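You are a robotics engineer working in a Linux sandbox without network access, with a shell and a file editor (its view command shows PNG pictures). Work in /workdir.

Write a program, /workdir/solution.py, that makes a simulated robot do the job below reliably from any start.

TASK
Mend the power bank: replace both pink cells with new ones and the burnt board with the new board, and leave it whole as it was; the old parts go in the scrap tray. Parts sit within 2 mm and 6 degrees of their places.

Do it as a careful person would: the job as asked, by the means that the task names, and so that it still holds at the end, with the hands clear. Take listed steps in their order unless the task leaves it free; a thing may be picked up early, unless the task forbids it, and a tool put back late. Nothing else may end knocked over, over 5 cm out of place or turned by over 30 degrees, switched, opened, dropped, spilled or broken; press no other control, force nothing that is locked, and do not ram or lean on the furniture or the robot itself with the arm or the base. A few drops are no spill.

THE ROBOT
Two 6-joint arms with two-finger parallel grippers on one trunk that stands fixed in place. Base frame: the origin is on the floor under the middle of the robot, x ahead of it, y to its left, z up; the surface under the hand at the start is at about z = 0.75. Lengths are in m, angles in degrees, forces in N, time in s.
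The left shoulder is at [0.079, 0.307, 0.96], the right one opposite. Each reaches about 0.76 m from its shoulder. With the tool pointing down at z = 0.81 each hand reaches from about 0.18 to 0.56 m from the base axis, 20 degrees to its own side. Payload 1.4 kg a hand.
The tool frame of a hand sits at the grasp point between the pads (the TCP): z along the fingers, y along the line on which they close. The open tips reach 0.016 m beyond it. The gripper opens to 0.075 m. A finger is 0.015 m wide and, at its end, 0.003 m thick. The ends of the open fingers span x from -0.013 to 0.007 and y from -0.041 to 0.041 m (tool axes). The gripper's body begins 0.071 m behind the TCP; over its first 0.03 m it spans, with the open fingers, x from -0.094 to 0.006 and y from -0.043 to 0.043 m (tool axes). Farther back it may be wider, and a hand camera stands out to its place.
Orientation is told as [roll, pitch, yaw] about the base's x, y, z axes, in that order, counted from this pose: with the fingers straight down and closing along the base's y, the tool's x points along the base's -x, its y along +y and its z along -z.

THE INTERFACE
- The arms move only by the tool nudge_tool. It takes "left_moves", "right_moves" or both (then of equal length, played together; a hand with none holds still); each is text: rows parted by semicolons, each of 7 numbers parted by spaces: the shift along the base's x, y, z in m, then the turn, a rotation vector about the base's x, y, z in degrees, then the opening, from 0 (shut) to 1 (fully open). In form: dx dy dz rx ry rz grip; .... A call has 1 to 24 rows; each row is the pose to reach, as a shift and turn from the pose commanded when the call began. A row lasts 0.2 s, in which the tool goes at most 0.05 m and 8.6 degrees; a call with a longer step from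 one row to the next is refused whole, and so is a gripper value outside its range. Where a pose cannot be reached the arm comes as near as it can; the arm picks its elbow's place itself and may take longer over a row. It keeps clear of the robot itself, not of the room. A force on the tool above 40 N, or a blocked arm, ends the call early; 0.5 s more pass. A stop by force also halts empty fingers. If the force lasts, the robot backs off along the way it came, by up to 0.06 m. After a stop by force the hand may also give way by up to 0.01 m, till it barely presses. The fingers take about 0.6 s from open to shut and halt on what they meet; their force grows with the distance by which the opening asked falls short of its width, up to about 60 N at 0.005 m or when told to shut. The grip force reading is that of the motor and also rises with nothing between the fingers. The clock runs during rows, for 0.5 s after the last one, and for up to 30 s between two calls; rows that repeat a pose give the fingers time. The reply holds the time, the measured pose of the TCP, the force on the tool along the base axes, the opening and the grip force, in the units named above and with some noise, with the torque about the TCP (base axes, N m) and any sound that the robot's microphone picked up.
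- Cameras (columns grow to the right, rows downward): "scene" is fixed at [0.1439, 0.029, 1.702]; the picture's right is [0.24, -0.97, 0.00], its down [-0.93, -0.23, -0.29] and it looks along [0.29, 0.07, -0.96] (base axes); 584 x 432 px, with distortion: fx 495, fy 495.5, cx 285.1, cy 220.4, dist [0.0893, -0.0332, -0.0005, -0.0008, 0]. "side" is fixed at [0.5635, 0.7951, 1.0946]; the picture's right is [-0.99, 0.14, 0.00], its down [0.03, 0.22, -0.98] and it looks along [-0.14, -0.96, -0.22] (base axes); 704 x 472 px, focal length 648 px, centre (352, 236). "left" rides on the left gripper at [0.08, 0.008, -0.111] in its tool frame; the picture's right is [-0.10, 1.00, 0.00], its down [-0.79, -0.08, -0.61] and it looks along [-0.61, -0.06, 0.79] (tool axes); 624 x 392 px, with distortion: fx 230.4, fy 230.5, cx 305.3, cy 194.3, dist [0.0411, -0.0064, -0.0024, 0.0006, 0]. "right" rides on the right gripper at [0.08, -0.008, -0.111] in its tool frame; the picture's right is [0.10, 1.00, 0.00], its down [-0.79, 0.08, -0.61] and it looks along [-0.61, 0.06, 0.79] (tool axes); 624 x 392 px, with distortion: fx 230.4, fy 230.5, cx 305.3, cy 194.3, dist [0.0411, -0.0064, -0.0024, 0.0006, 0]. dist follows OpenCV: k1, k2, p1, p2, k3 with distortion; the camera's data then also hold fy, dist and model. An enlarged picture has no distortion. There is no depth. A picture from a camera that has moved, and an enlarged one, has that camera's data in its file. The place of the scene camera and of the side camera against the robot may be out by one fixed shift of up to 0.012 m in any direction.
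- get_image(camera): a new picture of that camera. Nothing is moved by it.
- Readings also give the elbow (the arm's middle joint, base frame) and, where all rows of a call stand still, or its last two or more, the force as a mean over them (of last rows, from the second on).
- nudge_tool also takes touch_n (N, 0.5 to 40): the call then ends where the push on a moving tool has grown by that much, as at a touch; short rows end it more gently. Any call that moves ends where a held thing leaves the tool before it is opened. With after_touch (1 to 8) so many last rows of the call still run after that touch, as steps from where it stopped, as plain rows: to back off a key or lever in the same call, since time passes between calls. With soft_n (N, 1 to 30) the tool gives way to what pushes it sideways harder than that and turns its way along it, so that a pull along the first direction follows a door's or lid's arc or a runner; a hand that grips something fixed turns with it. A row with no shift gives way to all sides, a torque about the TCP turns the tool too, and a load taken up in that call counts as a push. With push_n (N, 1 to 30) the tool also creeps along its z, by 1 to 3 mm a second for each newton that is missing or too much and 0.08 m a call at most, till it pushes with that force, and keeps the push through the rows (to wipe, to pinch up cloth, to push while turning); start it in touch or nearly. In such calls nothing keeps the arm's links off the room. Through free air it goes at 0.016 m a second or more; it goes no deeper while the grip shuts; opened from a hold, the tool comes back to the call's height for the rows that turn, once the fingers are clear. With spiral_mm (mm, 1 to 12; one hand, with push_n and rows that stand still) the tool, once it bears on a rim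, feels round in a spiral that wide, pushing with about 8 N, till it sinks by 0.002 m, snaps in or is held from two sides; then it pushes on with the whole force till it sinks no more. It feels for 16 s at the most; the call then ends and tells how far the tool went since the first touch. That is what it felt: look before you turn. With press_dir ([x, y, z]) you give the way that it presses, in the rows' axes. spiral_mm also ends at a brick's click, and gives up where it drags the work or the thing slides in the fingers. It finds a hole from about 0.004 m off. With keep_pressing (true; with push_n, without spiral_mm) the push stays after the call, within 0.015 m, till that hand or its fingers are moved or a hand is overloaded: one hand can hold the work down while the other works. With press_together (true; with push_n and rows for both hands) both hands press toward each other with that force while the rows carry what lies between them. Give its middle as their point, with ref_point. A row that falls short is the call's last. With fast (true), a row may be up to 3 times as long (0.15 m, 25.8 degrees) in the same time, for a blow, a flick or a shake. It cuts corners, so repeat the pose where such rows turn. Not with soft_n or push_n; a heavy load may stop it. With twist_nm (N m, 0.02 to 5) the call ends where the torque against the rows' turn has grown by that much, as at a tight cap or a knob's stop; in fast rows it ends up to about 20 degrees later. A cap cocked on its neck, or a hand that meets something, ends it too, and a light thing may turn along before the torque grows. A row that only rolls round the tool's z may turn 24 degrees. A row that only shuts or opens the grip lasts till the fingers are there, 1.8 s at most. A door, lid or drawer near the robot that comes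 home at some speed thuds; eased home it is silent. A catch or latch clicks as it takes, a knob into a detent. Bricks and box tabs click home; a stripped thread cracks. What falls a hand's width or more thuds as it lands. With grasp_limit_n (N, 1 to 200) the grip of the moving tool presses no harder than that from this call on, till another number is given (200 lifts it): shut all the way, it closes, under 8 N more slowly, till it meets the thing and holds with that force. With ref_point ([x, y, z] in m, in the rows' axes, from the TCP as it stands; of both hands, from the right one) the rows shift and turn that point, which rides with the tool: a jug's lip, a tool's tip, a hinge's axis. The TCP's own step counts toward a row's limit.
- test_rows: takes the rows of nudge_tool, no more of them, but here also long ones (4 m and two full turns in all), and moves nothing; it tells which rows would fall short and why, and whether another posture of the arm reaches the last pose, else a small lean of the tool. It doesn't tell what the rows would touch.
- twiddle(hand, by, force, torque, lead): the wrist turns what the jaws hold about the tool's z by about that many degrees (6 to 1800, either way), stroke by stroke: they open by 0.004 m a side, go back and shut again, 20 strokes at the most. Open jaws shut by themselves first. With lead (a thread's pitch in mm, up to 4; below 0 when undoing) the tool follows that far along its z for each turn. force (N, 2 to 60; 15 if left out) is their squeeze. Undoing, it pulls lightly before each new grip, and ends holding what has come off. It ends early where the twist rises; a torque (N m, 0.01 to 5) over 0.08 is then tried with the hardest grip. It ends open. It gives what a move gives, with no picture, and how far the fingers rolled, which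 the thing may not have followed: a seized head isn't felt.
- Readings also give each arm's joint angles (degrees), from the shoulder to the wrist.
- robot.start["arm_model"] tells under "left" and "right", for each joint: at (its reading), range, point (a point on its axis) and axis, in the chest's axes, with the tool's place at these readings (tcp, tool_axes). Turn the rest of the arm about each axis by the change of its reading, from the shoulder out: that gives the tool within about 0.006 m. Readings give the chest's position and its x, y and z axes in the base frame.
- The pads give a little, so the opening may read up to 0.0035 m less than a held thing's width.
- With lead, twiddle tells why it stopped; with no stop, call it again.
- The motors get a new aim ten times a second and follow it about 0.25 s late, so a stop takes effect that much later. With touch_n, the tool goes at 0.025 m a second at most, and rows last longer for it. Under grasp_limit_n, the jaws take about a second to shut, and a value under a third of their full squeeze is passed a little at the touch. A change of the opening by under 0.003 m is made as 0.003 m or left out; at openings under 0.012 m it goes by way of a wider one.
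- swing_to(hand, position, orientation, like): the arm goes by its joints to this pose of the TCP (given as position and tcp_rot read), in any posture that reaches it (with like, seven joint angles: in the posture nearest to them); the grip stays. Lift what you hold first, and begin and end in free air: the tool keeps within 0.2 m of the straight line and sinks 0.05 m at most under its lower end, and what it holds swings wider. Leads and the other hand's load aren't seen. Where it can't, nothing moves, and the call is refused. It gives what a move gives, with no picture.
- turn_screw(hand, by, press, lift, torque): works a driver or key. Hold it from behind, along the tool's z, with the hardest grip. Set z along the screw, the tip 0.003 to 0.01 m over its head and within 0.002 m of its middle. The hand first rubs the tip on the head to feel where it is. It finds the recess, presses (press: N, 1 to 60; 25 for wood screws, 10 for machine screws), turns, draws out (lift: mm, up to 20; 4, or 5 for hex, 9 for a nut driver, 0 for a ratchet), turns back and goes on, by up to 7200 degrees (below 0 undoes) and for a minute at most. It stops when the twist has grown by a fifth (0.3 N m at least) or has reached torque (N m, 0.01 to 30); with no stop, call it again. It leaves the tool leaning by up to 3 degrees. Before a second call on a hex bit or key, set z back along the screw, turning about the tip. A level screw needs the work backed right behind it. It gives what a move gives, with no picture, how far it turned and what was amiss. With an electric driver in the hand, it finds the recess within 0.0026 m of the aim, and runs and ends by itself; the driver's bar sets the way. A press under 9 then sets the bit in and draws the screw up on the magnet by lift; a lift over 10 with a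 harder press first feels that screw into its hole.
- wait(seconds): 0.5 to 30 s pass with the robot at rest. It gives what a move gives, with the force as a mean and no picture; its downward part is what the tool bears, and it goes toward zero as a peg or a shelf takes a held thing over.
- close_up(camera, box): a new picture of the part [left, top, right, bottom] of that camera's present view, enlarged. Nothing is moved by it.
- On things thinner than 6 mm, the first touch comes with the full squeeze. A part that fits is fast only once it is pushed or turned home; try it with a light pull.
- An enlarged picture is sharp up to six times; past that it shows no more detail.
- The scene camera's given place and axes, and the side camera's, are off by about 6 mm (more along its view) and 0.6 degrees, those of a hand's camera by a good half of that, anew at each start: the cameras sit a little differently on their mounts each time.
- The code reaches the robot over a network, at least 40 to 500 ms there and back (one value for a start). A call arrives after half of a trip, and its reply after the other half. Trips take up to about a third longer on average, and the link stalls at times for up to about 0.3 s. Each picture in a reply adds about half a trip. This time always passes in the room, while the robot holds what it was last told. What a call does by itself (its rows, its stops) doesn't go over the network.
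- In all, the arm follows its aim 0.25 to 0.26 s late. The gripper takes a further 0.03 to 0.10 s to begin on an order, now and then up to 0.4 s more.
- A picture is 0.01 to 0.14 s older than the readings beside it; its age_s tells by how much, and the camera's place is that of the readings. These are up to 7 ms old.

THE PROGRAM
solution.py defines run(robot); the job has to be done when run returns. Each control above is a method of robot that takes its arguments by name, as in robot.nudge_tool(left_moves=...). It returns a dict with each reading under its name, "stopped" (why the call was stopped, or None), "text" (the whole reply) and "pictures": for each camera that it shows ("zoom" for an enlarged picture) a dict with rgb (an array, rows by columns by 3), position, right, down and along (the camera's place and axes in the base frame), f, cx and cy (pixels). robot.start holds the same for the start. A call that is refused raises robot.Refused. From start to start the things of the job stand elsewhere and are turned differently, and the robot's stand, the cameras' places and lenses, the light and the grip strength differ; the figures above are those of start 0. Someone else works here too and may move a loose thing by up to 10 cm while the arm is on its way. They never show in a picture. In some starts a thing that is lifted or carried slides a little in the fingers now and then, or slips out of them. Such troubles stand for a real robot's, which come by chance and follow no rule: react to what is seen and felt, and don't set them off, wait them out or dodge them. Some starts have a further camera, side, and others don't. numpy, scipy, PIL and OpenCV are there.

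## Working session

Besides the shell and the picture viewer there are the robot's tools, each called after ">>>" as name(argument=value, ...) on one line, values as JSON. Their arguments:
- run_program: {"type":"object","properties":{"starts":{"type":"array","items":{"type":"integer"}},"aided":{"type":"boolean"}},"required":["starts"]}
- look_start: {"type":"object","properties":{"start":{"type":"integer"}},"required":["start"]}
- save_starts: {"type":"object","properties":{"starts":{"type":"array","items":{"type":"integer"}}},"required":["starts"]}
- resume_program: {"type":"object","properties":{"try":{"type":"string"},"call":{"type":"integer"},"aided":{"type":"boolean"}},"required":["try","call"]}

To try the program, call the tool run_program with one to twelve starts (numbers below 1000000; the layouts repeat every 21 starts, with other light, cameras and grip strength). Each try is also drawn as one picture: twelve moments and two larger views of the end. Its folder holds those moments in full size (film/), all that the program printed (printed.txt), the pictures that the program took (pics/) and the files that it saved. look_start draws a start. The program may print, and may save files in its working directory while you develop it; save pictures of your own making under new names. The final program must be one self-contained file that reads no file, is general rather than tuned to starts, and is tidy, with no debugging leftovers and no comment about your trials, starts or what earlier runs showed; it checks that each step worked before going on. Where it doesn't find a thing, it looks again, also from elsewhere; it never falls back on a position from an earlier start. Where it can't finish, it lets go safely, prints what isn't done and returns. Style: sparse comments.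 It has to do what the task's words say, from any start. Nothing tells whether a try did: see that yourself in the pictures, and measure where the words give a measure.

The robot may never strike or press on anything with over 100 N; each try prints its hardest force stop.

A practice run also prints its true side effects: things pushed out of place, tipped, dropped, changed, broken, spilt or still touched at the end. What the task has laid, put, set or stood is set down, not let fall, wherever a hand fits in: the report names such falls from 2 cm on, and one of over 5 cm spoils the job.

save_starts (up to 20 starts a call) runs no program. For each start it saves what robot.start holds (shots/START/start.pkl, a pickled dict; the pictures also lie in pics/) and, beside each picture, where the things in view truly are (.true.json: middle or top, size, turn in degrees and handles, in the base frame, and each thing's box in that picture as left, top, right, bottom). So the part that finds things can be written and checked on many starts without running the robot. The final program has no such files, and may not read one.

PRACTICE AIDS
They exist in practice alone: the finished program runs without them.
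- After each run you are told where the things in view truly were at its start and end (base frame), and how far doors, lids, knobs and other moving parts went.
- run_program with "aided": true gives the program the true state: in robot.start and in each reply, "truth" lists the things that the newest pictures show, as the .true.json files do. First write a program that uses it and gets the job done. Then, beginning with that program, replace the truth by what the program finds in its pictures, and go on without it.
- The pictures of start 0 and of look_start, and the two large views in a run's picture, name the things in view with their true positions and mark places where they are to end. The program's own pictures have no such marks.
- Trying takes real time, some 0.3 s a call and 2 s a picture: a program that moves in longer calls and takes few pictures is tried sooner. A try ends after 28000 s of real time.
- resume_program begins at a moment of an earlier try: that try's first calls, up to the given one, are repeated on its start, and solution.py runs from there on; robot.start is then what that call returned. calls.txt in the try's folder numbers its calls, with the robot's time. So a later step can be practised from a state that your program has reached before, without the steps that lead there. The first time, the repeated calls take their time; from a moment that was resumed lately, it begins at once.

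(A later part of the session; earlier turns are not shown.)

```bash
cd /workdir && cat src/i_job.py | head -290
```

```text
# ---------------------------------------------------------------- the job

WHOLE = (0.17, 0.76), (-0.38, 0.45)
PATIENCE = 20
LOOKOUTS = np.array([(5, -20, 88, 84, 90, 100), (30, -15, 88, 84, 90, 0), (35, -15, 88, 84, 90, 100)], float)


def around(T, reach):
    return [(v - reach, v + reach) for v in T[:2, 3]]


class Job:
    def __init__(self, robot):
        self.sight = Sight(robot)
        self.room = Room(self.sight)
        self.planner = Planner(self.sight, self.room)
        self.case, self.link, self.arms = self.sight.case, self.sight.link, self.planner.arms
        self.tray = Thing("scrap tray", "tray", TRAY)
        self.lid, self.clip = Thing("lid", "lid", LID), Thing("cell clip", "clip", CLIP)
        self.old = {"left cell": Thing("pink cell", "cell", OLD_CELL), "right cell": Thing("pink cell", "cell", OLD_CELL),
                    "board": Thing("burnt board", "board", OLD_BOARD)}
        self.new = {"left cell": Thing("new cell", "cell", NEW_CELL), "right cell": Thing("new cell", "cell", NEW_CELL),
                    "board": Thing("new board", "board", NEW_BOARD)}
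        for seat, part in {"lid": self.lid, "clip": self.clip, **self.old}.items():
            part.rides(self.case, SEATS[seat], seat)
            self.sight.things.append(part)
        self.home = self.station = self.holder = None
        self.attempt = self.watched = self.pulled = None
        self.pushable, self.setbacks = [], 0
        self.finger_views = dict.fromkeys(HANDS, 0)

    # ---- getting about

    def go(self, arm, q):
        arm.glide(list(self.room.way(arm, q) - arm.error))
        if arm.adrift:
            arm.settle()

    def park(self, arm):
        if not arm.load and np.abs(arm.aim - PARK).max() > 3:
            self.go(arm, PARK + arm.error)

    def travel(self, arm, T):
        other = self.planner.other(arm)
        if other is not self.holder:
            self.park(other)
        self.go(arm, arm.posture(T))

    def study_fingers(self, arm):
        if not arm.load and self.finger_views[arm.hand] < 3:
            self.finger_views[arm.hand] += self.sight.see_fingers(arm)

    # ---- finding things

    def survey(self):
        for arm in self.arms:
            arm.settle()
            self.study_fingers(arm)
            arm.glide([np.r_[arm.joints[0], PARK[1:5], arm.joints[5]]])
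        for arm in self.arms:
            arm.opening = 25
            arm.glide([PARK])
            self.study_fingers(arm)
        self.spot_things(self.room.chart("scene"))
        for arm in self.arms:
            self.room.chart(arm.hand)
            arm.glide([LOOKOUTS[0]])
            for thing in (self.case, self.tray):
                if not thing.lost and self.sight.lens(arm.hand).shows(self.sight.where(thing)[:3, 3], 20):
                    self.sight.look(arm.hand, thing)
            self.spot_things(self.room.chart(arm.hand))
            arm.glide([PARK])
        self.room.discount_things()
        self.room.refresh()
        self.known(self.case, self.tray)

    def spot_things(self, view):
        for thing in (self.case, self.tray, *self.new.values()):
            if thing.lost:
                self.sight.spot(view, thing, WHOLE)

    def viewpoints(self):
        """Cameras to look with, one after another: as they stand, with the arms out of the way, then from elsewhere."""
        yield from (arm.hand for arm in self.arms if arm.T[2, 3] < 1.0)
        for arm in self.arms:
            self.park(arm)
        yield "scene"
        for q, arm in itertools.product(LOOKOUTS, self.arms):
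            other = self.planner.other(arm)
            if not arm.load and clash(balls(arm, q[None], OPEN), balls(other, other.q[None], OPEN)) < 1:
                arm.glide([q])
                yield arm.hand
                arm.glide([PARK])

    def find(self, thing):
        windows = [WHOLE]
        if thing in self.sight.things:
            windows.insert(0, around(self.sight.where(thing), 0.16))
        for window in windows:
            for camera in self.viewpoints():
                if self.sight.spot(self.sight.overview(camera), thing, window):
                    return
        raise Trouble("the %s cannot be found" % thing.name)

    def check(self, arm, thing, stray=0.2):
        if not self.sight.look(arm.hand, thing, stray):
            raise Missing(thing)

    # ---- single steps

    def approach(self, arm, goal, watch):
        """Come to 30 mm over goal(), which follows what the hand's camera learns of the thing watched."""
        self.attempt, self.watched = (arm, goal()), watch
        if arm.load:
            heights = [44, 30] if watch else [30]
        else:
            heights = [110, 60, 30] if self.sight.doubt(arm.hand, watch) > 7 * MM else [60, 30]
        self.travel(arm, arm.above(goal(), heights[0]))
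        self.study_fingers(arm)
        for height in heights:
            if height != heights[0]:
                arm.move(arm.above(goal(), height))
            if watch:
                self.check(arm, watch, 3 if height == heights[0] else 0.3)
        if norm(gap(goal(), self.attempt[1])[:3]) > 0.03:
            raise Trouble("the %s has been moved" % watch.name)
        arm.must_reach(goal())

    def descend(self, arm, goal, watch, stops, looks=()):
        """Creep down until the hand bears on something; returns how many mm it is then over goal()."""
        for height in stops:
            arm.creep(arm.above(goal(), height))
            if arm.force[2] < -5.5:
                break
            if height in looks:
                self.sight.look(arm.hand, watch)
        return gap(arm.T, goal())[2] / MM

    def rise(self, arm, height):
        arm.move(arm.above(arm.T, height))

    def close_on(self, arm, thing, leg):
        """Grip a thing; returns its pose in the tool's frame."""
        watch = thing.base if thing.seat else thing

        def goal():
            return self.sight.where(thing) @ leg.roll @ leg.grasp

        opening, width = gape(thing, yaw_of(leg.roll)), GRIPS[thing.kind][4]
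        arm.opening = opening
        self.approach(arm, goal, watch)
        if self.descend(arm, goal, watch, (23, 17, 11, 7, 4, 2, 0), (17, 7)) > 3 and thing.kind == "cell" and not thing.seat:
            # A fingertip rests on a neighbour of the cell: it may find room closer in.
            arm.relax()
            arm.grip(width + 5)
        for slack in (1.0, 1.0, 1.2, 1.5, 1.8):
            miss = gap(goal(), arm.T) / MM
            if (norm(miss[:2]) > 1.5 * slack or abs(miss[2]) > 1.2 * slack) and arm.force[2] > -5.5:
                arm.creep(goal())
        if gap(arm.T, goal())[2] > 3 * MM:
            raise Trouble("the fingers do not get down beside the %s" % thing.name)
        arm.grip(0)
        if thing.seat and arm.width > width + 2:
            # A fingertip has caught the wall of the case as well.
            arm.grip(opening)
            self.rise(arm, 2)
            arm.grip(0)
        if not -3 < arm.width - width < 4:
            arm.grip(opening)
            raise Trouble("the fingers missed the %s" % thing.name)
        in_hand = inv(arm.T) @ self.sight.where(thing) @ leg.roll
        return nudged(inv(leg.grasp), gap(in_hand, inv(leg.grasp)) * (1, 0, 1, 0, 1, 0))

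    def check_load(self, arm):
        thing = arm.load
        return self.sight.measure_held(self.sight.snap(arm.hand, apply(self.sight.where(thing), thing.shape.corners), 0.008), thing)

    def pick_up(self, thing, leg):
        in_hand = self.close_on(leg.arm, thing, leg)
        if thing is self.case:
            self.note_home()
        thing.taken(leg.arm, in_hand)
        self.rise(leg.arm, 30)
        if not self.check_load(leg.arm) and thing is self.case and not self.setbacks:
            self.put_below(leg.arm)
            raise Trouble("the %s slid in the fingers" % thing.name)

    def put_below(self, arm):
        """Lay what a hand holds on whatever is right under it."""
        height = (arm.T[2, 3] - TABLE) / MM
        floor = shifted(arm.T, -height * MM * UP)
        self.descend(arm, lambda: floor, None, np.arange(height, 0, -5))
        self.release(arm)
        arm.load.freed()
        self.rise(arm, 50)

    def lean_on(self, arm, spot, slack):
        """Rest the shut fingertips on a spot of the case."""
        def goal():
            return self.sight.where(self.case) @ spot

        arm.opening = 0
        self.approach(arm, goal, self.case)
        if self.descend(arm, goal, self.case, (18, 9, 3, -2, -5)) > slack:
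            raise Trouble("something is in the way of the fingertips")

    def hold_case(self, arm, hold, newtons):
        self.lean_on(arm, hold, 8)
        self.holder = arm
        arm.press(newtons)
        if abs(gap(arm.T, self.sight.where(self.case) @ hold)[2]) > 0.015:
            raise Trouble("the hand missed the end of the case")

    def let_case_go(self):
        arm, self.holder = self.holder, None
        if arm:
            arm.relax()
            self.rise(arm, 18)
            self.park(arm)

    def empty_seats(self):
        return len(SEATS) - sum(part.seat is not None for part in self.sight.things)

    def pull_out(self, part, leg):
        arm, holder = leg.arm, self.planner.other(leg.arm)
        self.hold_case(holder, leg.hold, min(HOLD_N[part.kind] + 4 * part.stuck, 26))
        self.pulled = part, part.seat
        in_hand = self.close_on(arm, part, leg)
        start, aim = arm.T, arm.aim
        unsnapped = min(self.link.unsnapped, self.empty_seats())
        for pull in [arm.joints_for(arm.above(arm.tool(aim + arm.error), lift)) for lift in range(8, 81, 8)]:
            arm.glide([pull])
            moved, popped = gap(arm.T, start), self.link.unsnapped > unsnapped
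            # A hand that rises with no pop is tipping the case.
            if moved[2] > (0.009 if popped else 0.005) or not popped and norm(moved[:2]) > 0.012:
                break
        if not popped or moved[2] < 0.009 or arm.width < GRIPS[part.kind][4] - 5:
            part.stuck += 1
            self.note_home()
            arm.glide([aim], 0.012)
            self.release(arm, gape(part))
            raise Trouble("the %s did not come loose" % part.name)
        part.taken(arm, in_hand)
        part.stuck = 0
        self.link.unsnapped = max(self.link.unsnapped, self.empty_seats())
        arm.move(arm.above(start, 36))
        self.let_case_go()
        self.check_load(arm)

    def release(self, arm, opening=None):
        """Open a little with no force on the thing held."""
        arm.relax()
        arm.grip(opening or arm.width + 10)

    def set_down(self, thing, target, base=None):
        arm = thing.arm
        offset = inv(self.sight.where(base)) @ target if base else target

        def goal():
            return (self.sight.where(base) @ offset if base else target) @ inv(thing.in_hand)

        self.approach(arm, goal, base)
        # A second early touch is put down to the thing having slid in the fingers, unless it may be the tray's rim.
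        slack = 7 if not thing.balked else 21 if base else 26
        if self.descend(arm, goal, base, (20, 12, 6, 2, -2, -4)) > slack:
            thing.balked += 1
            if not base:
                self.room.blocked.append(target)
            raise Trouble("something is in the way of the %s" % thing.name)
        for _ in range(3):
            height = arm.T[2, 3]
            arm.press(4)
            if arm.T[2, 3] > height - 1.5 * MM:
                break
        else:
            raise Trouble("nothing bears the %s there" % thing.name)
        T = self.sight.where(thing)
        self.release(arm)
        if base:
            thing.rides(base, inv(self.sight.where(base)) @ T)
        else:
            self.sight.note(thing, flat(*T[:2, 3], target[2, 3], yaw_of(T)), sigmas(2, 0.5, 0.3, 2))
        self.rise(arm, 50)
        if tilt_of(target) > 45:
            thing.lost = True
        elif not base:
            self.check(arm, thing)
```

```bash
cd /workdir && cat src/i_job.py | tail -n +291
```

```text
    def push_home(self, arm, unsnapped):
        """Press harder and harder until fewer catches than so many are open."""
        for newtons in (6, 12, 18, 25):
            if self.link.unsnapped < unsnapped:
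                break
            arm.press(newtons)
        return self.link.unsnapped < unsnapped

    def put_in(self, part, seat):
        arm = part.arm
        for attempt, shift in enumerate((0, 0, -0.8, 0.8)):
            def goal():
                return self.sight.where(self.case) @ shifted(SEATS[seat], (shift * MM, 0, 0)) @ inv(part.in_hand)

            if attempt == 0:
                self.approach(arm, goal, self.case)
            else:
                arm.move(arm.above(goal(), 28))
                self.check(arm, self.case, 1)
            unsnapped = self.link.unsnapped
            height = self.descend(arm, goal, self.case, (24, 19, 14, 10, 7, 4, 1, -2), (19, 10))
            # A cell sticks between its contacts and would lift the case: if it is not home, it is left to a fingertip.
            if height < 8 and (self.push_home(arm, unsnapped) or part.kind == "cell"):
                break
            arm.relax()
        else:
            raise Trouble("the %s does not snap in" % part.name)
        grasp = inv(part.in_hand)
        self.release(arm)
        part.rides(self.case, SEATS[seat], seat)
        self.pushable += [part, part]
        self.sight.look(arm.hand, self.case, 1)
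        for height in (6, 45):
            arm.move(arm.above(self.sight.where(part) @ grasp, height))
        self.check(arm, self.case, 1)

    def push_again(self, part):
        arm, spot = self.planner.push(part)
        unsnapped = self.link.unsnapped
        self.lean_on(arm, spot, 12)
        self.push_home(arm, unsnapped)
        arm.relax()
        self.rise(arm, 50)
        self.pushable.remove(part)

    # ---- what to do next

    def carry(self, thing, poses, costs=np.zeros(1), seat=None, base=None, aside=False):
        """Do the next part of bringing a thing to one of the poses; True once it is there."""
        leg = self.planner.leg(thing, poses, costs, seat is not None, aside)
        if thing.seat:
            self.pull_out(thing, leg)
        elif not thing.arm:
            self.pick_up(thing, leg)
        elif leg.last and seat:
            self.put_in(thing, seat)
            return True
        else:
            self.set_down(thing, leg.target, base if leg.last else None)
            return leg.last
        return False

    def to_seat(self, part, seat, aside=False):
        return self.carry(part, (self.sight.where(self.case) @ SEATS[seat])[None], seat=seat, aside=aside)

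    def to_tray(self, parts):
        """Work on the first of these old parts; if it stays lost, the rest of the job goes on without it."""
        self.known(self.tray)
        if parts[0].lost and self.setbacks >= 4:
            self.sight.things.remove(parts[0])
            return
        self.known(parts[0])
        if parts[0].base is not self.tray:
            self.carry(parts[0], *self.planner.in_tray(parts, self.tray), base=self.tray)

    def lay_aside(self, thing, lean=0):
        """Bring a thing to bare mat nearby; leaning far enough, it drops onto its next face as it is let go."""
        here, tipped = self.sight.where(thing), turn(1, -lean)
        if lean:
            tipped[2, 3] = -apply(tipped, thing.shape.corners)[:, 2].min()
        poses, costs = self.planner.spots(thing, 1500, lambda poses: 20 * apart(poses, here), 0.03 if lean else 0.01)
        self.carry(thing, poses @ tipped, costs + 20 * apart(poses, here))

    def known(self, *things):
        for thing in things:
            if thing.lost:
                self.find(thing)
                if thing in self.old.values():
                    self.book_scrap(thing)

    def book_scrap(self, part):
        """An old part that lies within the tray's walls is where it belongs."""
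        tray, T = self.sight.where(self.tray), self.sight.where(part)
        if outline_gap(apply(T, footprint(part.shape)), tray, TRAY.low, TRAY.high).max() < 3 * MM:
            part.rides(self.tray, inv(tray) @ T)

    def inspect_tray(self):
        """See where the old parts have come to rest; cells roll."""
        for arm in self.arms:
            self.park(arm)
        view = self.sight.overview("scene")
        for part in self.old.values():
            if part.base is self.tray and self.sight.spot(view, part, around(self.sight.where(part), 0.05)):
                self.book_scrap(part)

    def step(self):
        """Take the next step; False when none is left."""
        load = next((arm.load for arm in self.arms if arm.load), None)
        if load and self.setbacks >= 3:
            self.lay_aside(load)
            return True
        self.known(self.case, self.lid, self.clip)
        scrap = [part for part in self.old.values() if part.base is not self.tray and part in self.sight.things]
        seats = [seat for seat in self.old if self.old[seat] in scrap or not self.new[seat].seat]
        fallen = [part for part in self.sight.things
                  if not (part.lost or part.base or part.arm) and self.sight.on_case(part, self.sight.where(part))]
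        covers = [part for part in (self.lid, self.clip) if part.arm or part.seat or part in fallen]
        unlatched = self.link.unsnapped > self.empty_seats() and not self.pulled
        loose = [part for part in self.pushable if unlatched and (part is self.lid or not self.lid.seat)]
        if self.station is None and not (load or loose or fallen):
            self.choose_station(seats)
        if loose and not load:
            self.push_again(loose[-1])
        elif self.station is not None:
            if self.carry(self.case, self.station[None]):
                self.station = None
        elif seats and covers:
            self.to_seat(covers[0], covers[0].kind, aside=True)
        elif seats and self.old[seats[0]] in scrap:
            self.to_tray(scrap)
        elif seats:
            self.known(self.new[seats[0]])
            if self.to_seat(self.new[seats[0]], seats[0]):
                self.inspect_tray()
        elif not (self.clip.seat and self.lid.seat):
            part = self.lid if self.clip.seat else self.clip
            if part.shape in FALLEN_GRIPS:
                self.lay_aside(part, 65)
            else:
                self.to_seat(part, part.kind)
        elif self.case.arm or self.case_astray():
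            poses = np.array([shifted(self.home, (x, y, 0)) for x, y in itertools.product((0, -0.01, 0.01), repeat=2)])
            if self.carry(self.case, poses, self.room.berth(self.case, poses) + 50 * apart(poses, self.home)):
                self.home = None
        else:
            return False
        return True

    def choose_station(self, seats):
        """Decide whether the case has to be shifted for the work that is left."""
        pulls = {part.seat: part for part in (self.lid, self.clip, *self.old.values()) if part.seat and seats}
        if pulls:
            self.station = self.planner.station(pulls, 13 if self.lid.seat else 25)
        elif self.setbacks and not self.lid.seat:
            self.station = self.planner.station({"lid": self.lid}, 25)

    def note_home(self):
        """Remember where the case lay before the hands first shifted it."""
        if self.home is None:
            self.home = self.sight.where(self.case)

    def case_astray(self):
        if self.home is None:
            return False
        moved = gap(self.sight.where(self.case), self.home)
        return norm(moved[:2]) > 0.02 or abs(moved[5]) > 12 * DEG

    def trace(self, part, seat):
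        """A part that came loose but is not in the hand has fallen back into its seat, or lies elsewhere."""
        part.rides(self.case, SEATS[seat], seat)
        if self.link.unsnapped <= self.empty_seats():
            return
        self.find(part)
        off = gap(self.sight.where(part), self.sight.where(self.case) @ SEATS[seat])
        askew = min(abs(off[5]), math.pi - abs(off[5])) if part is self.clip else abs(off[5])
        if norm(off[:2]) < 7 * MM and askew < 10 * DEG and part.shape not in FALLEN_GRIPS:
            part.rides(self.case, SEATS[seat], seat)

    def recover(self):
        """After a step that failed: take note of what has fallen, and lift the hands off the work."""
        if self.attempt:
            self.room.shunned.append(self.attempt)
        for arm in self.arms:
            thing = arm.load
            if thing and arm.width < thing.width - 5:
                T = self.sight.where(thing)
                self.sight.note(thing, flat(*T[:2, 3], thing.rest, yaw_of(T)), sigmas(40, 3, 3, 30))
                thing.lost = True
        for arm in self.arms:
            if arm is not self.holder and arm.T[2, 3] < TABLE + 0.07:
                with contextlib.suppress(Trouble):
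                    if arm.force[2] < -4:
                        arm.relax()
                    self.rise(arm, 40)
        with contextlib.suppress(Trouble):
            self.let_case_go()
            if self.pulled and not self.pulled[0].arm:
                self.trace(*self.pulled)
            if self.setbacks in (2, 4) and self.watched and not (self.watched.lost or self.watched.arm):
                self.find(self.watched)

    def work(self):
        failures = 0
        for _ in range(120):
            self.attempt = self.watched = None
            try:
                if not self.step():
                    return
                self.setbacks, self.pulled = 0, None
            except Trouble as trouble:
                print("Setback:", trouble)
                failures += 1
                self.setbacks += 1
                self.recover()
                if failures == PATIENCE or self.setbacks == 7:
                    raise
        raise Trouble("the work does not come to an end")

    def let_go(self, arm):
        """Lay down what a hand still holds: on free mat if that can be done, else right below."""
        for _ in range(3):
            try:
                if arm.load:
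                    self.lay_aside(arm.load)
            except Trouble:
                self.recover()
        if arm.load:
            self.put_below(arm)

    def undone(self):
        wants = [(part.base is self.tray, "the %s is not known to be in the scrap tray" % part.name) for part in self.old.values()]
        wants += [(part.seat, "the %s is not in its place" % part.name) for part in (*self.new.values(), self.clip, self.lid)]
        wants += [(self.link.unsnapped <= self.empty_seats(), "a part was not heard to snap home"),
                  (not self.case_astray(), "the power bank is not back where it lay")]
        return [words for done, words in wants if not done]

    def mend(self):
        try:
            self.survey()
            self.work()
        except Exception as trouble:
            print("Giving up:", trouble)
        for deed, arm in itertools.product((self.let_go, self.park), self.arms):
            with contextlib.suppress(Trouble):
                deed(arm)
        undone = self.undone()
        print("Not done: %s." % "; ".join(undone) if undone else "The power bank is mended.")


def run(robot):
    Job(robot).mend()
```

```bash
cd /workdir && cat src/f_sight.py
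```

```text
# ---------------------------------------------------------------- keeping track of things

def column_gap(level, rise):
    """Distance to an upright body, from the signed distances to its outline and to its top."""
    return np.hypot(np.maximum(level, 0), np.maximum(rise, 0)) + np.minimum(np.maximum(level, rise), 0)


def outline_gap(P, T, low, high):
    """Level signed distance to a box that lies about flat at T."""
    d = np.abs((P[..., :2] - T[:2, 3]) @ turn(2, yaw_of(T))[:2, :2] - (low + high)[:2] / 2) - (high - low)[:2] / 2
    return column_gap(d[..., 0], d[..., 1])


def footprint(shape, margin=0.0):
    """Points over a shape's plan, with a margin on the sides where the fingers go."""
    low, high = shape.low - (0, margin, 0), shape.high + (0, margin, 0)
    xs, ys = (np.linspace(low[i], high[i], 2 + int((high[i] - low[i]) / 0.017)) for i in (0, 1))
    return np.array([(x, y, 0) for x in xs for y in ys])


def innovation(found, T, prior, noise):
    """What the picture alone says of the step from T to the fitted pose, and how far that can be trusted."""
    covariance = np.linalg.inv(found.info + spread(500, 500, 500, 500))
    miss = covariance @ (found.info + prior) @ gap(found.T, T)
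    return miss, covariance * max(1, found.count / 15) + np.diag(noise ** 2)


def lies_otherwise(view, shape, found, hidden):
    """Whether a picture that matches only fairly shows the lid end for end, or the clip on another of its faces."""
    def refit(other, T, yaw):
        return fit(view, other, T @ turn(2, yaw), spread(10, 6, 5, 10), hidden, 9 * MM, 10)

    if shape is LID and found.merit < 0.86:
        back = refit(LID, found.T, 180)
        return back.merit > max(found.merit, refit(LID, back.T, 180).merit) + 0.06
    return shape in CLIPS and found.merit < 0.8 and any(
        refit(other, found.T, yaw).merit > found.merit + 0.1 for other in CLIPS if other is not shape for yaw in (0, 180))


class Thing:
    """Something on the bench: loose, in a hand, or riding on a base (seated in the case, or in the tray)."""

    def __init__(self, name, kind, shape):
        self.name, self.kind, self.shape = name, kind, shape
        self.rest = TABLE + {"cell": 9 * MM, "board": 6 * MM}.get(kind, 0)
        self.lost, self.width = True, 0.0
        self.stuck = self.balked = 0
        self.base = self.offset = self.seat = self.arm = self.before_camera = self.as_taken = None

    @property
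    def in_hand(self):
        return self.arm.mount @ self.before_camera

    def freed(self):
        if self.arm:
            self.arm.load = None
        self.base = self.seat = self.arm = None
        self.lost = False

    def taken(self, arm, in_hand):
        self.freed()
        self.arm, arm.load, self.width = arm, self, arm.width
        self.before_camera = self.as_taken = inv(arm.mount) @ in_hand

    def rides(self, base, offset, seat=None):
        self.freed()
        self.base, self.offset, self.seat = base, offset, seat


class Sight:
    def __init__(self, robot):
        self.link, self.estimate = Link(robot), Estimate()
        self.arms = {hand: Arm(self.link, self.estimate, hand) for hand in HANDS}
        self.case = Thing("power bank", "case", CASE)
        self.things = []
        self.lenses = {}
        for camera in ("scene",) + HANDS:
            picture = (robot.start.get("pictures") or {}).get(camera)
            if picture is None:
                picture = self.link.call("get_image", camera=camera)["pictures"][camera]
            lens = View(picture)
            if camera in HANDS:
                lens.T = inv(self.arms[camera].reading) @ lens.T
            self.lenses[camera] = lens
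        self.estimate.set("scene", self.lenses["scene"].T, sigmas(7, 10, 0.7, 0.7))

    def where(self, thing):
        if thing.arm:
            return thing.arm.T @ thing.in_hand
        if thing.base:
            return self.where(thing.base) @ thing.offset
        return self.estimate.value[thing]

    def note(self, thing, T, sigma):
        """The thing now lies loose at about T."""
        thing.freed()
        self.estimate.set(thing, T, sigma)
        if thing not in self.things:
            self.things.append(thing)

    def shape_of(self, thing):
        if thing is not self.case:
            return thing.shape
        seated = [t for t in self.things if t.seat]
        shown = [t for t in seated if t.seat == "lid"] or seated
        return CASE.joined([(t.shape, SEATS[t.seat]) for t in shown])

    def on_case(self, thing, T):
        """Whether a loose part at T has fallen onto the case."""
        if thing is self.case or thing.kind == "tray" or self.case not in self.things:
            return False
        return outline_gap(apply(T, footprint(thing.shape)), self.where(self.case), CASE.low, CASE.high).min() < -6 * MM

    def place(self, view):
        """Correct the pose that a picture gives for its camera, by the latest knowledge."""
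        lens, arm = self.lenses[view.camera].T, self.arms.get(view.camera)
        if arm:
            view.T = arm.tool(ik(arm.hand, view.given @ inv(lens)) + arm.error) @ arm.mount @ lens
        else:
            view.T = self.estimate.value["scene"] @ inv(lens) @ view.given
        return view

    def lens(self, camera):
        """The view of a camera as it stands; it holds no new picture."""
        view, arm = copy.copy(self.lenses[camera]), self.arms.get(camera)
        view.T = arm.T @ arm.mount @ view.T if arm else self.estimate.value["scene"]
        return view

    def snap(self, camera, points=None, margin=0.01):
        """A new picture from a camera at rest, enlarged to the given points."""
        def take():
            if points is None:
                return View(self.link.call("get_image", camera=camera)["pictures"][camera], camera)
            return View(self.link.call("close_up", camera=camera, box=self.frame(camera, points, margin))["pictures"]["zoom"], camera)

        view = take()
        arm, lens = self.arms.get(camera), self.lenses[camera]
        if arm and norm(apply(arm.reading, lens.eye) - view.eye) > 0.9 * MM:
            arm.rest()
            view = take()
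            lens.T = inv(arm.reading) @ view.T
        return self.place(view)

    def frame(self, camera, points, margin):
        lens = self.lens(camera)
        u = lens.project(points)
        scale = lens.f[0] / norm(np.mean(points, 0) - lens.eye)
        low, high = np.maximum(u.min(0) - margin * scale, 0), np.minimum(u.max(0) + margin * scale, lens.size)
        half = lens.size * np.clip(((high - low) / lens.size).max(), max(1 / 6, 0.18 * MM * scale), 1) / 2
        middle = np.clip((low + high) / 2, half, lens.size - half)
        return [int(v) for v in np.r_[middle - half, middle + half]]

    def blockers(self, thing, T):
        solids = []
        for arm in self.arms.values():
            solids += finger_shape(round(arm.width)).at(arm.T, 1.0 * MM)
        for other in self.things:
            if other is not thing and not (other.base or other).lost and not (other.seat and thing is self.case):
                there = self.where(other)
                if norm(there[:3, 3] - T[:3, 3]) < 0.16:
                    solids += other.shape.at(there, MM * (0.8 if other.arm else 0 if other.seat or other is self.case else 4))
        return solids

    def errors(self, camera, thing):
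        """How the filter's unknowns move a thing against the camera."""
        p = self.where(thing)[:3, 3]
        if camera == "scene":
            return {thing: np.eye(6), "scene": -lever(p - self.estimate.value["scene"][:3, 3])}
        arm = self.arms[camera]
        T = arm.T
        A = lever(p - T[:3, 3])
        joints = -A @ jacobian(camera, arm.q) * DEG
        return {thing: np.eye(6), (camera, "zero"): joints + arm.discount * DEG, (camera, "play"): joints,
                (camera, "foot"): -np.eye(6), (camera, "mount"): -A @ np.kron(np.eye(2), T[:3, :3])}

    def doubt(self, camera, thing):
        return math.sqrt(self.estimate.doubt(self.errors(camera, thing))[:3, :3].trace())

    def measure(self, view, thing, stray=0.2):
        """Fit a loose thing, which may have strayed by so many mm, and tell the filter; True if it was seen."""
        T = self.where(thing)
        self.estimate.fade(thing, np.ones(6), sigmas(stray, 0, 0, stray * 0.7))
        shape, hidden = self.shape_of(thing), self.blockers(thing, T)
        best = None
        for extra, depth in ((1.0, 0.0), (6.0, 12 * MM)):
            doubt = 2 * self.estimate.doubt(self.errors(view.camera, thing)) + np.diag(sigmas(extra, 1, 0.4, extra) ** 2)
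            prior = np.linalg.inv(doubt)
            found = fit(view, shape, T, prior, hidden, reach=min(0.035, 1.7 * math.sqrt(doubt[:3, :3].trace()) + MM),
                        swing=min(15.0, 2 * math.sqrt(doubt[5, 5]) / DEG + 1), depth=depth)
            least = best[0].merit + 0.08 if best else 0.5 + 0.15 * ramp(apart(found.T, T), 0.01, 0.02)
            if found.count >= 25 and found.merit >= least:
                best = found, prior
                if found.merit >= (0.62 if math.sqrt(doubt[2, 2]) < 4 * MM else 0.8):
                    break
        if best is None or lies_otherwise(view, shape, best[0], hidden):
            return False
        self.learn(view, thing, *best)
        return True

    def learn(self, view, thing, found, prior):
        T = self.where(thing)
        parts = self.errors(view.camera, thing)
        ray = T[:3, 3] - view.eye
        far = norm(ray)
        miss, noise = innovation(found, T, prior, sigmas(0.1 + 0.6 * far, 0.15 + 1.5 * far, 0.4, 0.1))
        noise[:3, :3] += np.outer(ray, ray) * (0.012 * far) ** 2
        step = gap(found.T, T)
        shift, swing = norm(step[:3]) / MM, norm(step[3:]) / DEG + 0.3
        arm = {(view.camera, "zero"): Arm.ZERO / 2, (view.camera, "foot"): sigmas(2, 2, 0, 0)} if view.camera in HANDS else {}
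        # A surprise is put down to the thing having slid, else to the arm, else to the thing having tipped.
        for doubts in ({}, {thing: sigmas(shift, 0, 0, swing)}, {thing: sigmas(2, 3, 2, 1), **arm},
                       {thing: sigmas(shift, shift / 2, swing, swing), **arm}):
            extra = sum(parts[key] * sigma ** 2 @ parts[key].T for key, sigma in doubts.items())
            if miss @ np.linalg.solve(self.estimate.doubt(parts) + extra + noise, miss) < (22 if doubts else 14):
                break
        for key, sigma in doubts.items():
            self.estimate.fade(key, np.ones(6), sigma)
        self.estimate.update(parts, miss, noise)
        self.place(view)

    def look(self, camera, thing, stray=0.2):
        """Measure a thing, and what the camera's hand holds, in a new picture."""
        T = self.where(thing)
        points = apply(T, self.shape_of(thing).corners)
        load = self.arms[camera].load if camera in HANDS else None
        if load and norm(self.where(load)[:3, 3] - T[:3, 3]) < 0.08:
            points = np.vstack([points, apply(self.where(load), load.shape.corners)])
        else:
            load = None
        view = self.snap(camera, points, 0.006 + 2 * self.doubt(camera, thing) + 2 * stray * MM)
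        if load:
            self.measure_held(view, load)
        return self.measure(view, thing, stray)

    def measure_held(self, view, thing):
        """Fit a thing between the fingers, where it may have slid; True if it was seen there."""
        tool = thing.arm.T
        T = tool @ thing.arm.mount @ thing.as_taken
        axes = np.kron(np.eye(2), tool[:3, :3])
        firm, slid, unturned = (axes * np.square([slide * MM, 0.8 * MM, slide * MM, 1.5 * DEG, pitch * DEG, 1.5 * DEG]) @ axes.T
                                for slide, pitch in ((1.2, 0.8), (5.0, 8.0), (3.0, 0.2)))

        def trial(doubt, reach):
            prior = np.linalg.inv(doubt)
            found = fit(view, self.shape_of(thing), T, prior, self.blockers(thing, T), reach=reach, swing=2)
            return found.merit * (found.count >= 20), *innovation(found, T, prior, sigmas(0.15, 0.15, 0.4, 0.2))

        merit, miss, noise = trial(3 * firm, 3.5 * MM)
        if merit < 0.55:
            merit, miss, noise = trial(slid, 12 * MM)
        if merit < 0.55:
            return False
        if abs(miss[3:] @ tool[:3, 1]) > 2.5 * DEG:
            # A turn between the pads is believed only if it matches clearly better than none.
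            plain = trial(unturned, 3.5 * MM)
            if plain[0] > merit - 0.1:
                merit, miss, noise = plain
        doubt = firm if miss @ np.linalg.solve(firm + noise, miss) < 14 else slid
        thing.before_camera = inv(tool @ thing.arm.mount) @ nudged(T, doubt @ np.linalg.solve(doubt + noise, miss))
        if doubt is slid:
            thing.as_taken = thing.before_camera
        return True

    def see_fingers(self, arm):
        """Find how the hand's camera sits, from the outline of the fingers."""
        key = arm.hand, "mount"
        shape = finger_shape(round(arm.width, 1))
        view = self.snap(arm.hand, apply(arm.T, [(0.004, y, z) for y in (-0.05, 0.05) for z in (0.016, -0.03)]))
        view.T = inv(arm.T) @ view.T
        doubt = self.estimate.doubt({key: np.eye(6)})
        prior = np.linalg.inv(doubt + np.diag(sigmas(0.3, 0.3, 0.1, 0.1) ** 2))
        outline = Shape(shape.parts, shape.solids[-1:])
        found = fit(view, outline, np.eye(4), prior, reach=2.5 * math.sqrt(doubt[1, 1]) + 2 * MM, swing=0)
        if found.share < 0.6:
            return False
        self.estimate.update({key: -np.eye(6)}, *innovation(found, np.eye(4), prior, sigmas(0.2, 0.2, 0.3, 0.3)))
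        return True

    def overview(self, camera):
        """A whole picture, with the tone that the mat has in it."""
        view = self.snap(camera)
        P = grid((0.22, 0.7), (-0.32, 0.36), TABLE, 6 * MM).reshape(-1, 3)
        keep = view.shows(P)
        for arm in self.arms.values():
            for solid in finger_shape(round(arm.width)).at(arm.T, 3 * MM):
                keep &= ~solid.hides(view.eye, P)
        view.mat = usual_tone(tones(view.sample(view.project(P[keep] if keep.sum() > 50 else P)[None], 1.0))[0])
        return view

    def guesses(self, view, thing, group):
        """The poses to try for a thing seen at these level ones, each with whether it rests on another thing."""
        def raised(T, way):
            return shifted(T, way * unit(view.eye - T[:3, 3]))

        perched = self.on_case(thing, group[0])
        guesses = [(raised(T, 0.01 * (perched and not thing.base)), perched) for T in group]
        rims = [outline_gap(apply(group[0], footprint(thing.shape)), self.where(t), t.shape.low, t.shape.high)
                for t in self.things if t.kind in ("case", "tray")]
        if thing.kind == "cell" and any(np.abs(gaps).min() < 8 * MM for gaps in rims):
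            guesses += [(raised(T, 0.02) @ turn(1, pitch), True) for T in group for pitch in (30, -30)]
        return guesses

    def spot(self, view, thing, window):
        """Search a window of an overview for a thing and make sure of it close up; True if it was found."""
        shapes = CLIPS if thing.kind == "clip" else [self.shape_of(thing)]
        doubles = [self.where(t) for t in self.things
                   if t is not thing and not t.lost and (t.shape is thing.shape or t.kind == "clip" and not t.seat)]
        heading = self.where(thing)[:3, 0] if thing in self.things else np.zeros(3)
        lie = np.array({"cell": (3, 2), "board": (6, 2), "clip": (2, 2), "lid": (1.5, 1)}.get(thing.kind, (0.3, 0.2)))

        def fresh(T):
            return all(norm((T - double)[:2, 3]) > 0.014 for double in doubles)

        def trial(zoom, shape, T, perched):
            height, tilt = lie + 5 * perched
            prior = spread(10, height + 4, tilt + (1 if view.camera == "scene" else 3), 10)
            found = fit(zoom, shape, T, prior, self.blockers(thing, T), 9 * MM, 10, 0.01 * (perched or shape is LID))
            paint = painted(zoom, shape, found.T)
            likely = 0.02 * (T[:3, 0] @ heading) + 0.08 * (shape is CLIP) - 0.1 * (tilt_of(T) > 1)
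            return found.merit + 0.4 * paint + likely, found, paint, shape, T, prior, sigmas(40, height, tilt, 15)

        level = self.where(thing)[2, 3] if thing.base else thing.rest
        starts = list(filter(fresh, candidates(view, shapes[0], level, window)))
        for _ in range(4):
            if not starts:
                break
            lead = starts[0]
            group = [T for T in starts if apart(T, lead) < 0.025][:2] + [lead @ F for F in reversals(shapes[0])]
            starts = [T for T in starts if apart(T, lead) >= 0.025]
            guesses = self.guesses(view, thing, group)
            zoom = self.snap(view.camera, np.vstack([apply(T, shapes[0].corners) for T, _ in guesses]), 0.015)
            zoom.mat = view.mat
            trials = [trial(zoom, shape, *guess) for shape in shapes for guess in guesses]
            _, found, paint, shape, T, prior, sigma = max(trials, key=lambda t: t[0])
            if (found.merit >= 0.5 and found.count >= 25 and paint > max(0.3, 1.05 - found.merit) and fresh(found.T)
                    and view.shows(apply(found.T, shape.corners), -4).all()):
                if thing.kind == "clip":
                    thing.shape = shape
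                self.note(thing, T, sigma)
                self.learn(zoom, thing, found, prior)
                self.place(view)
                return True
        return False
```

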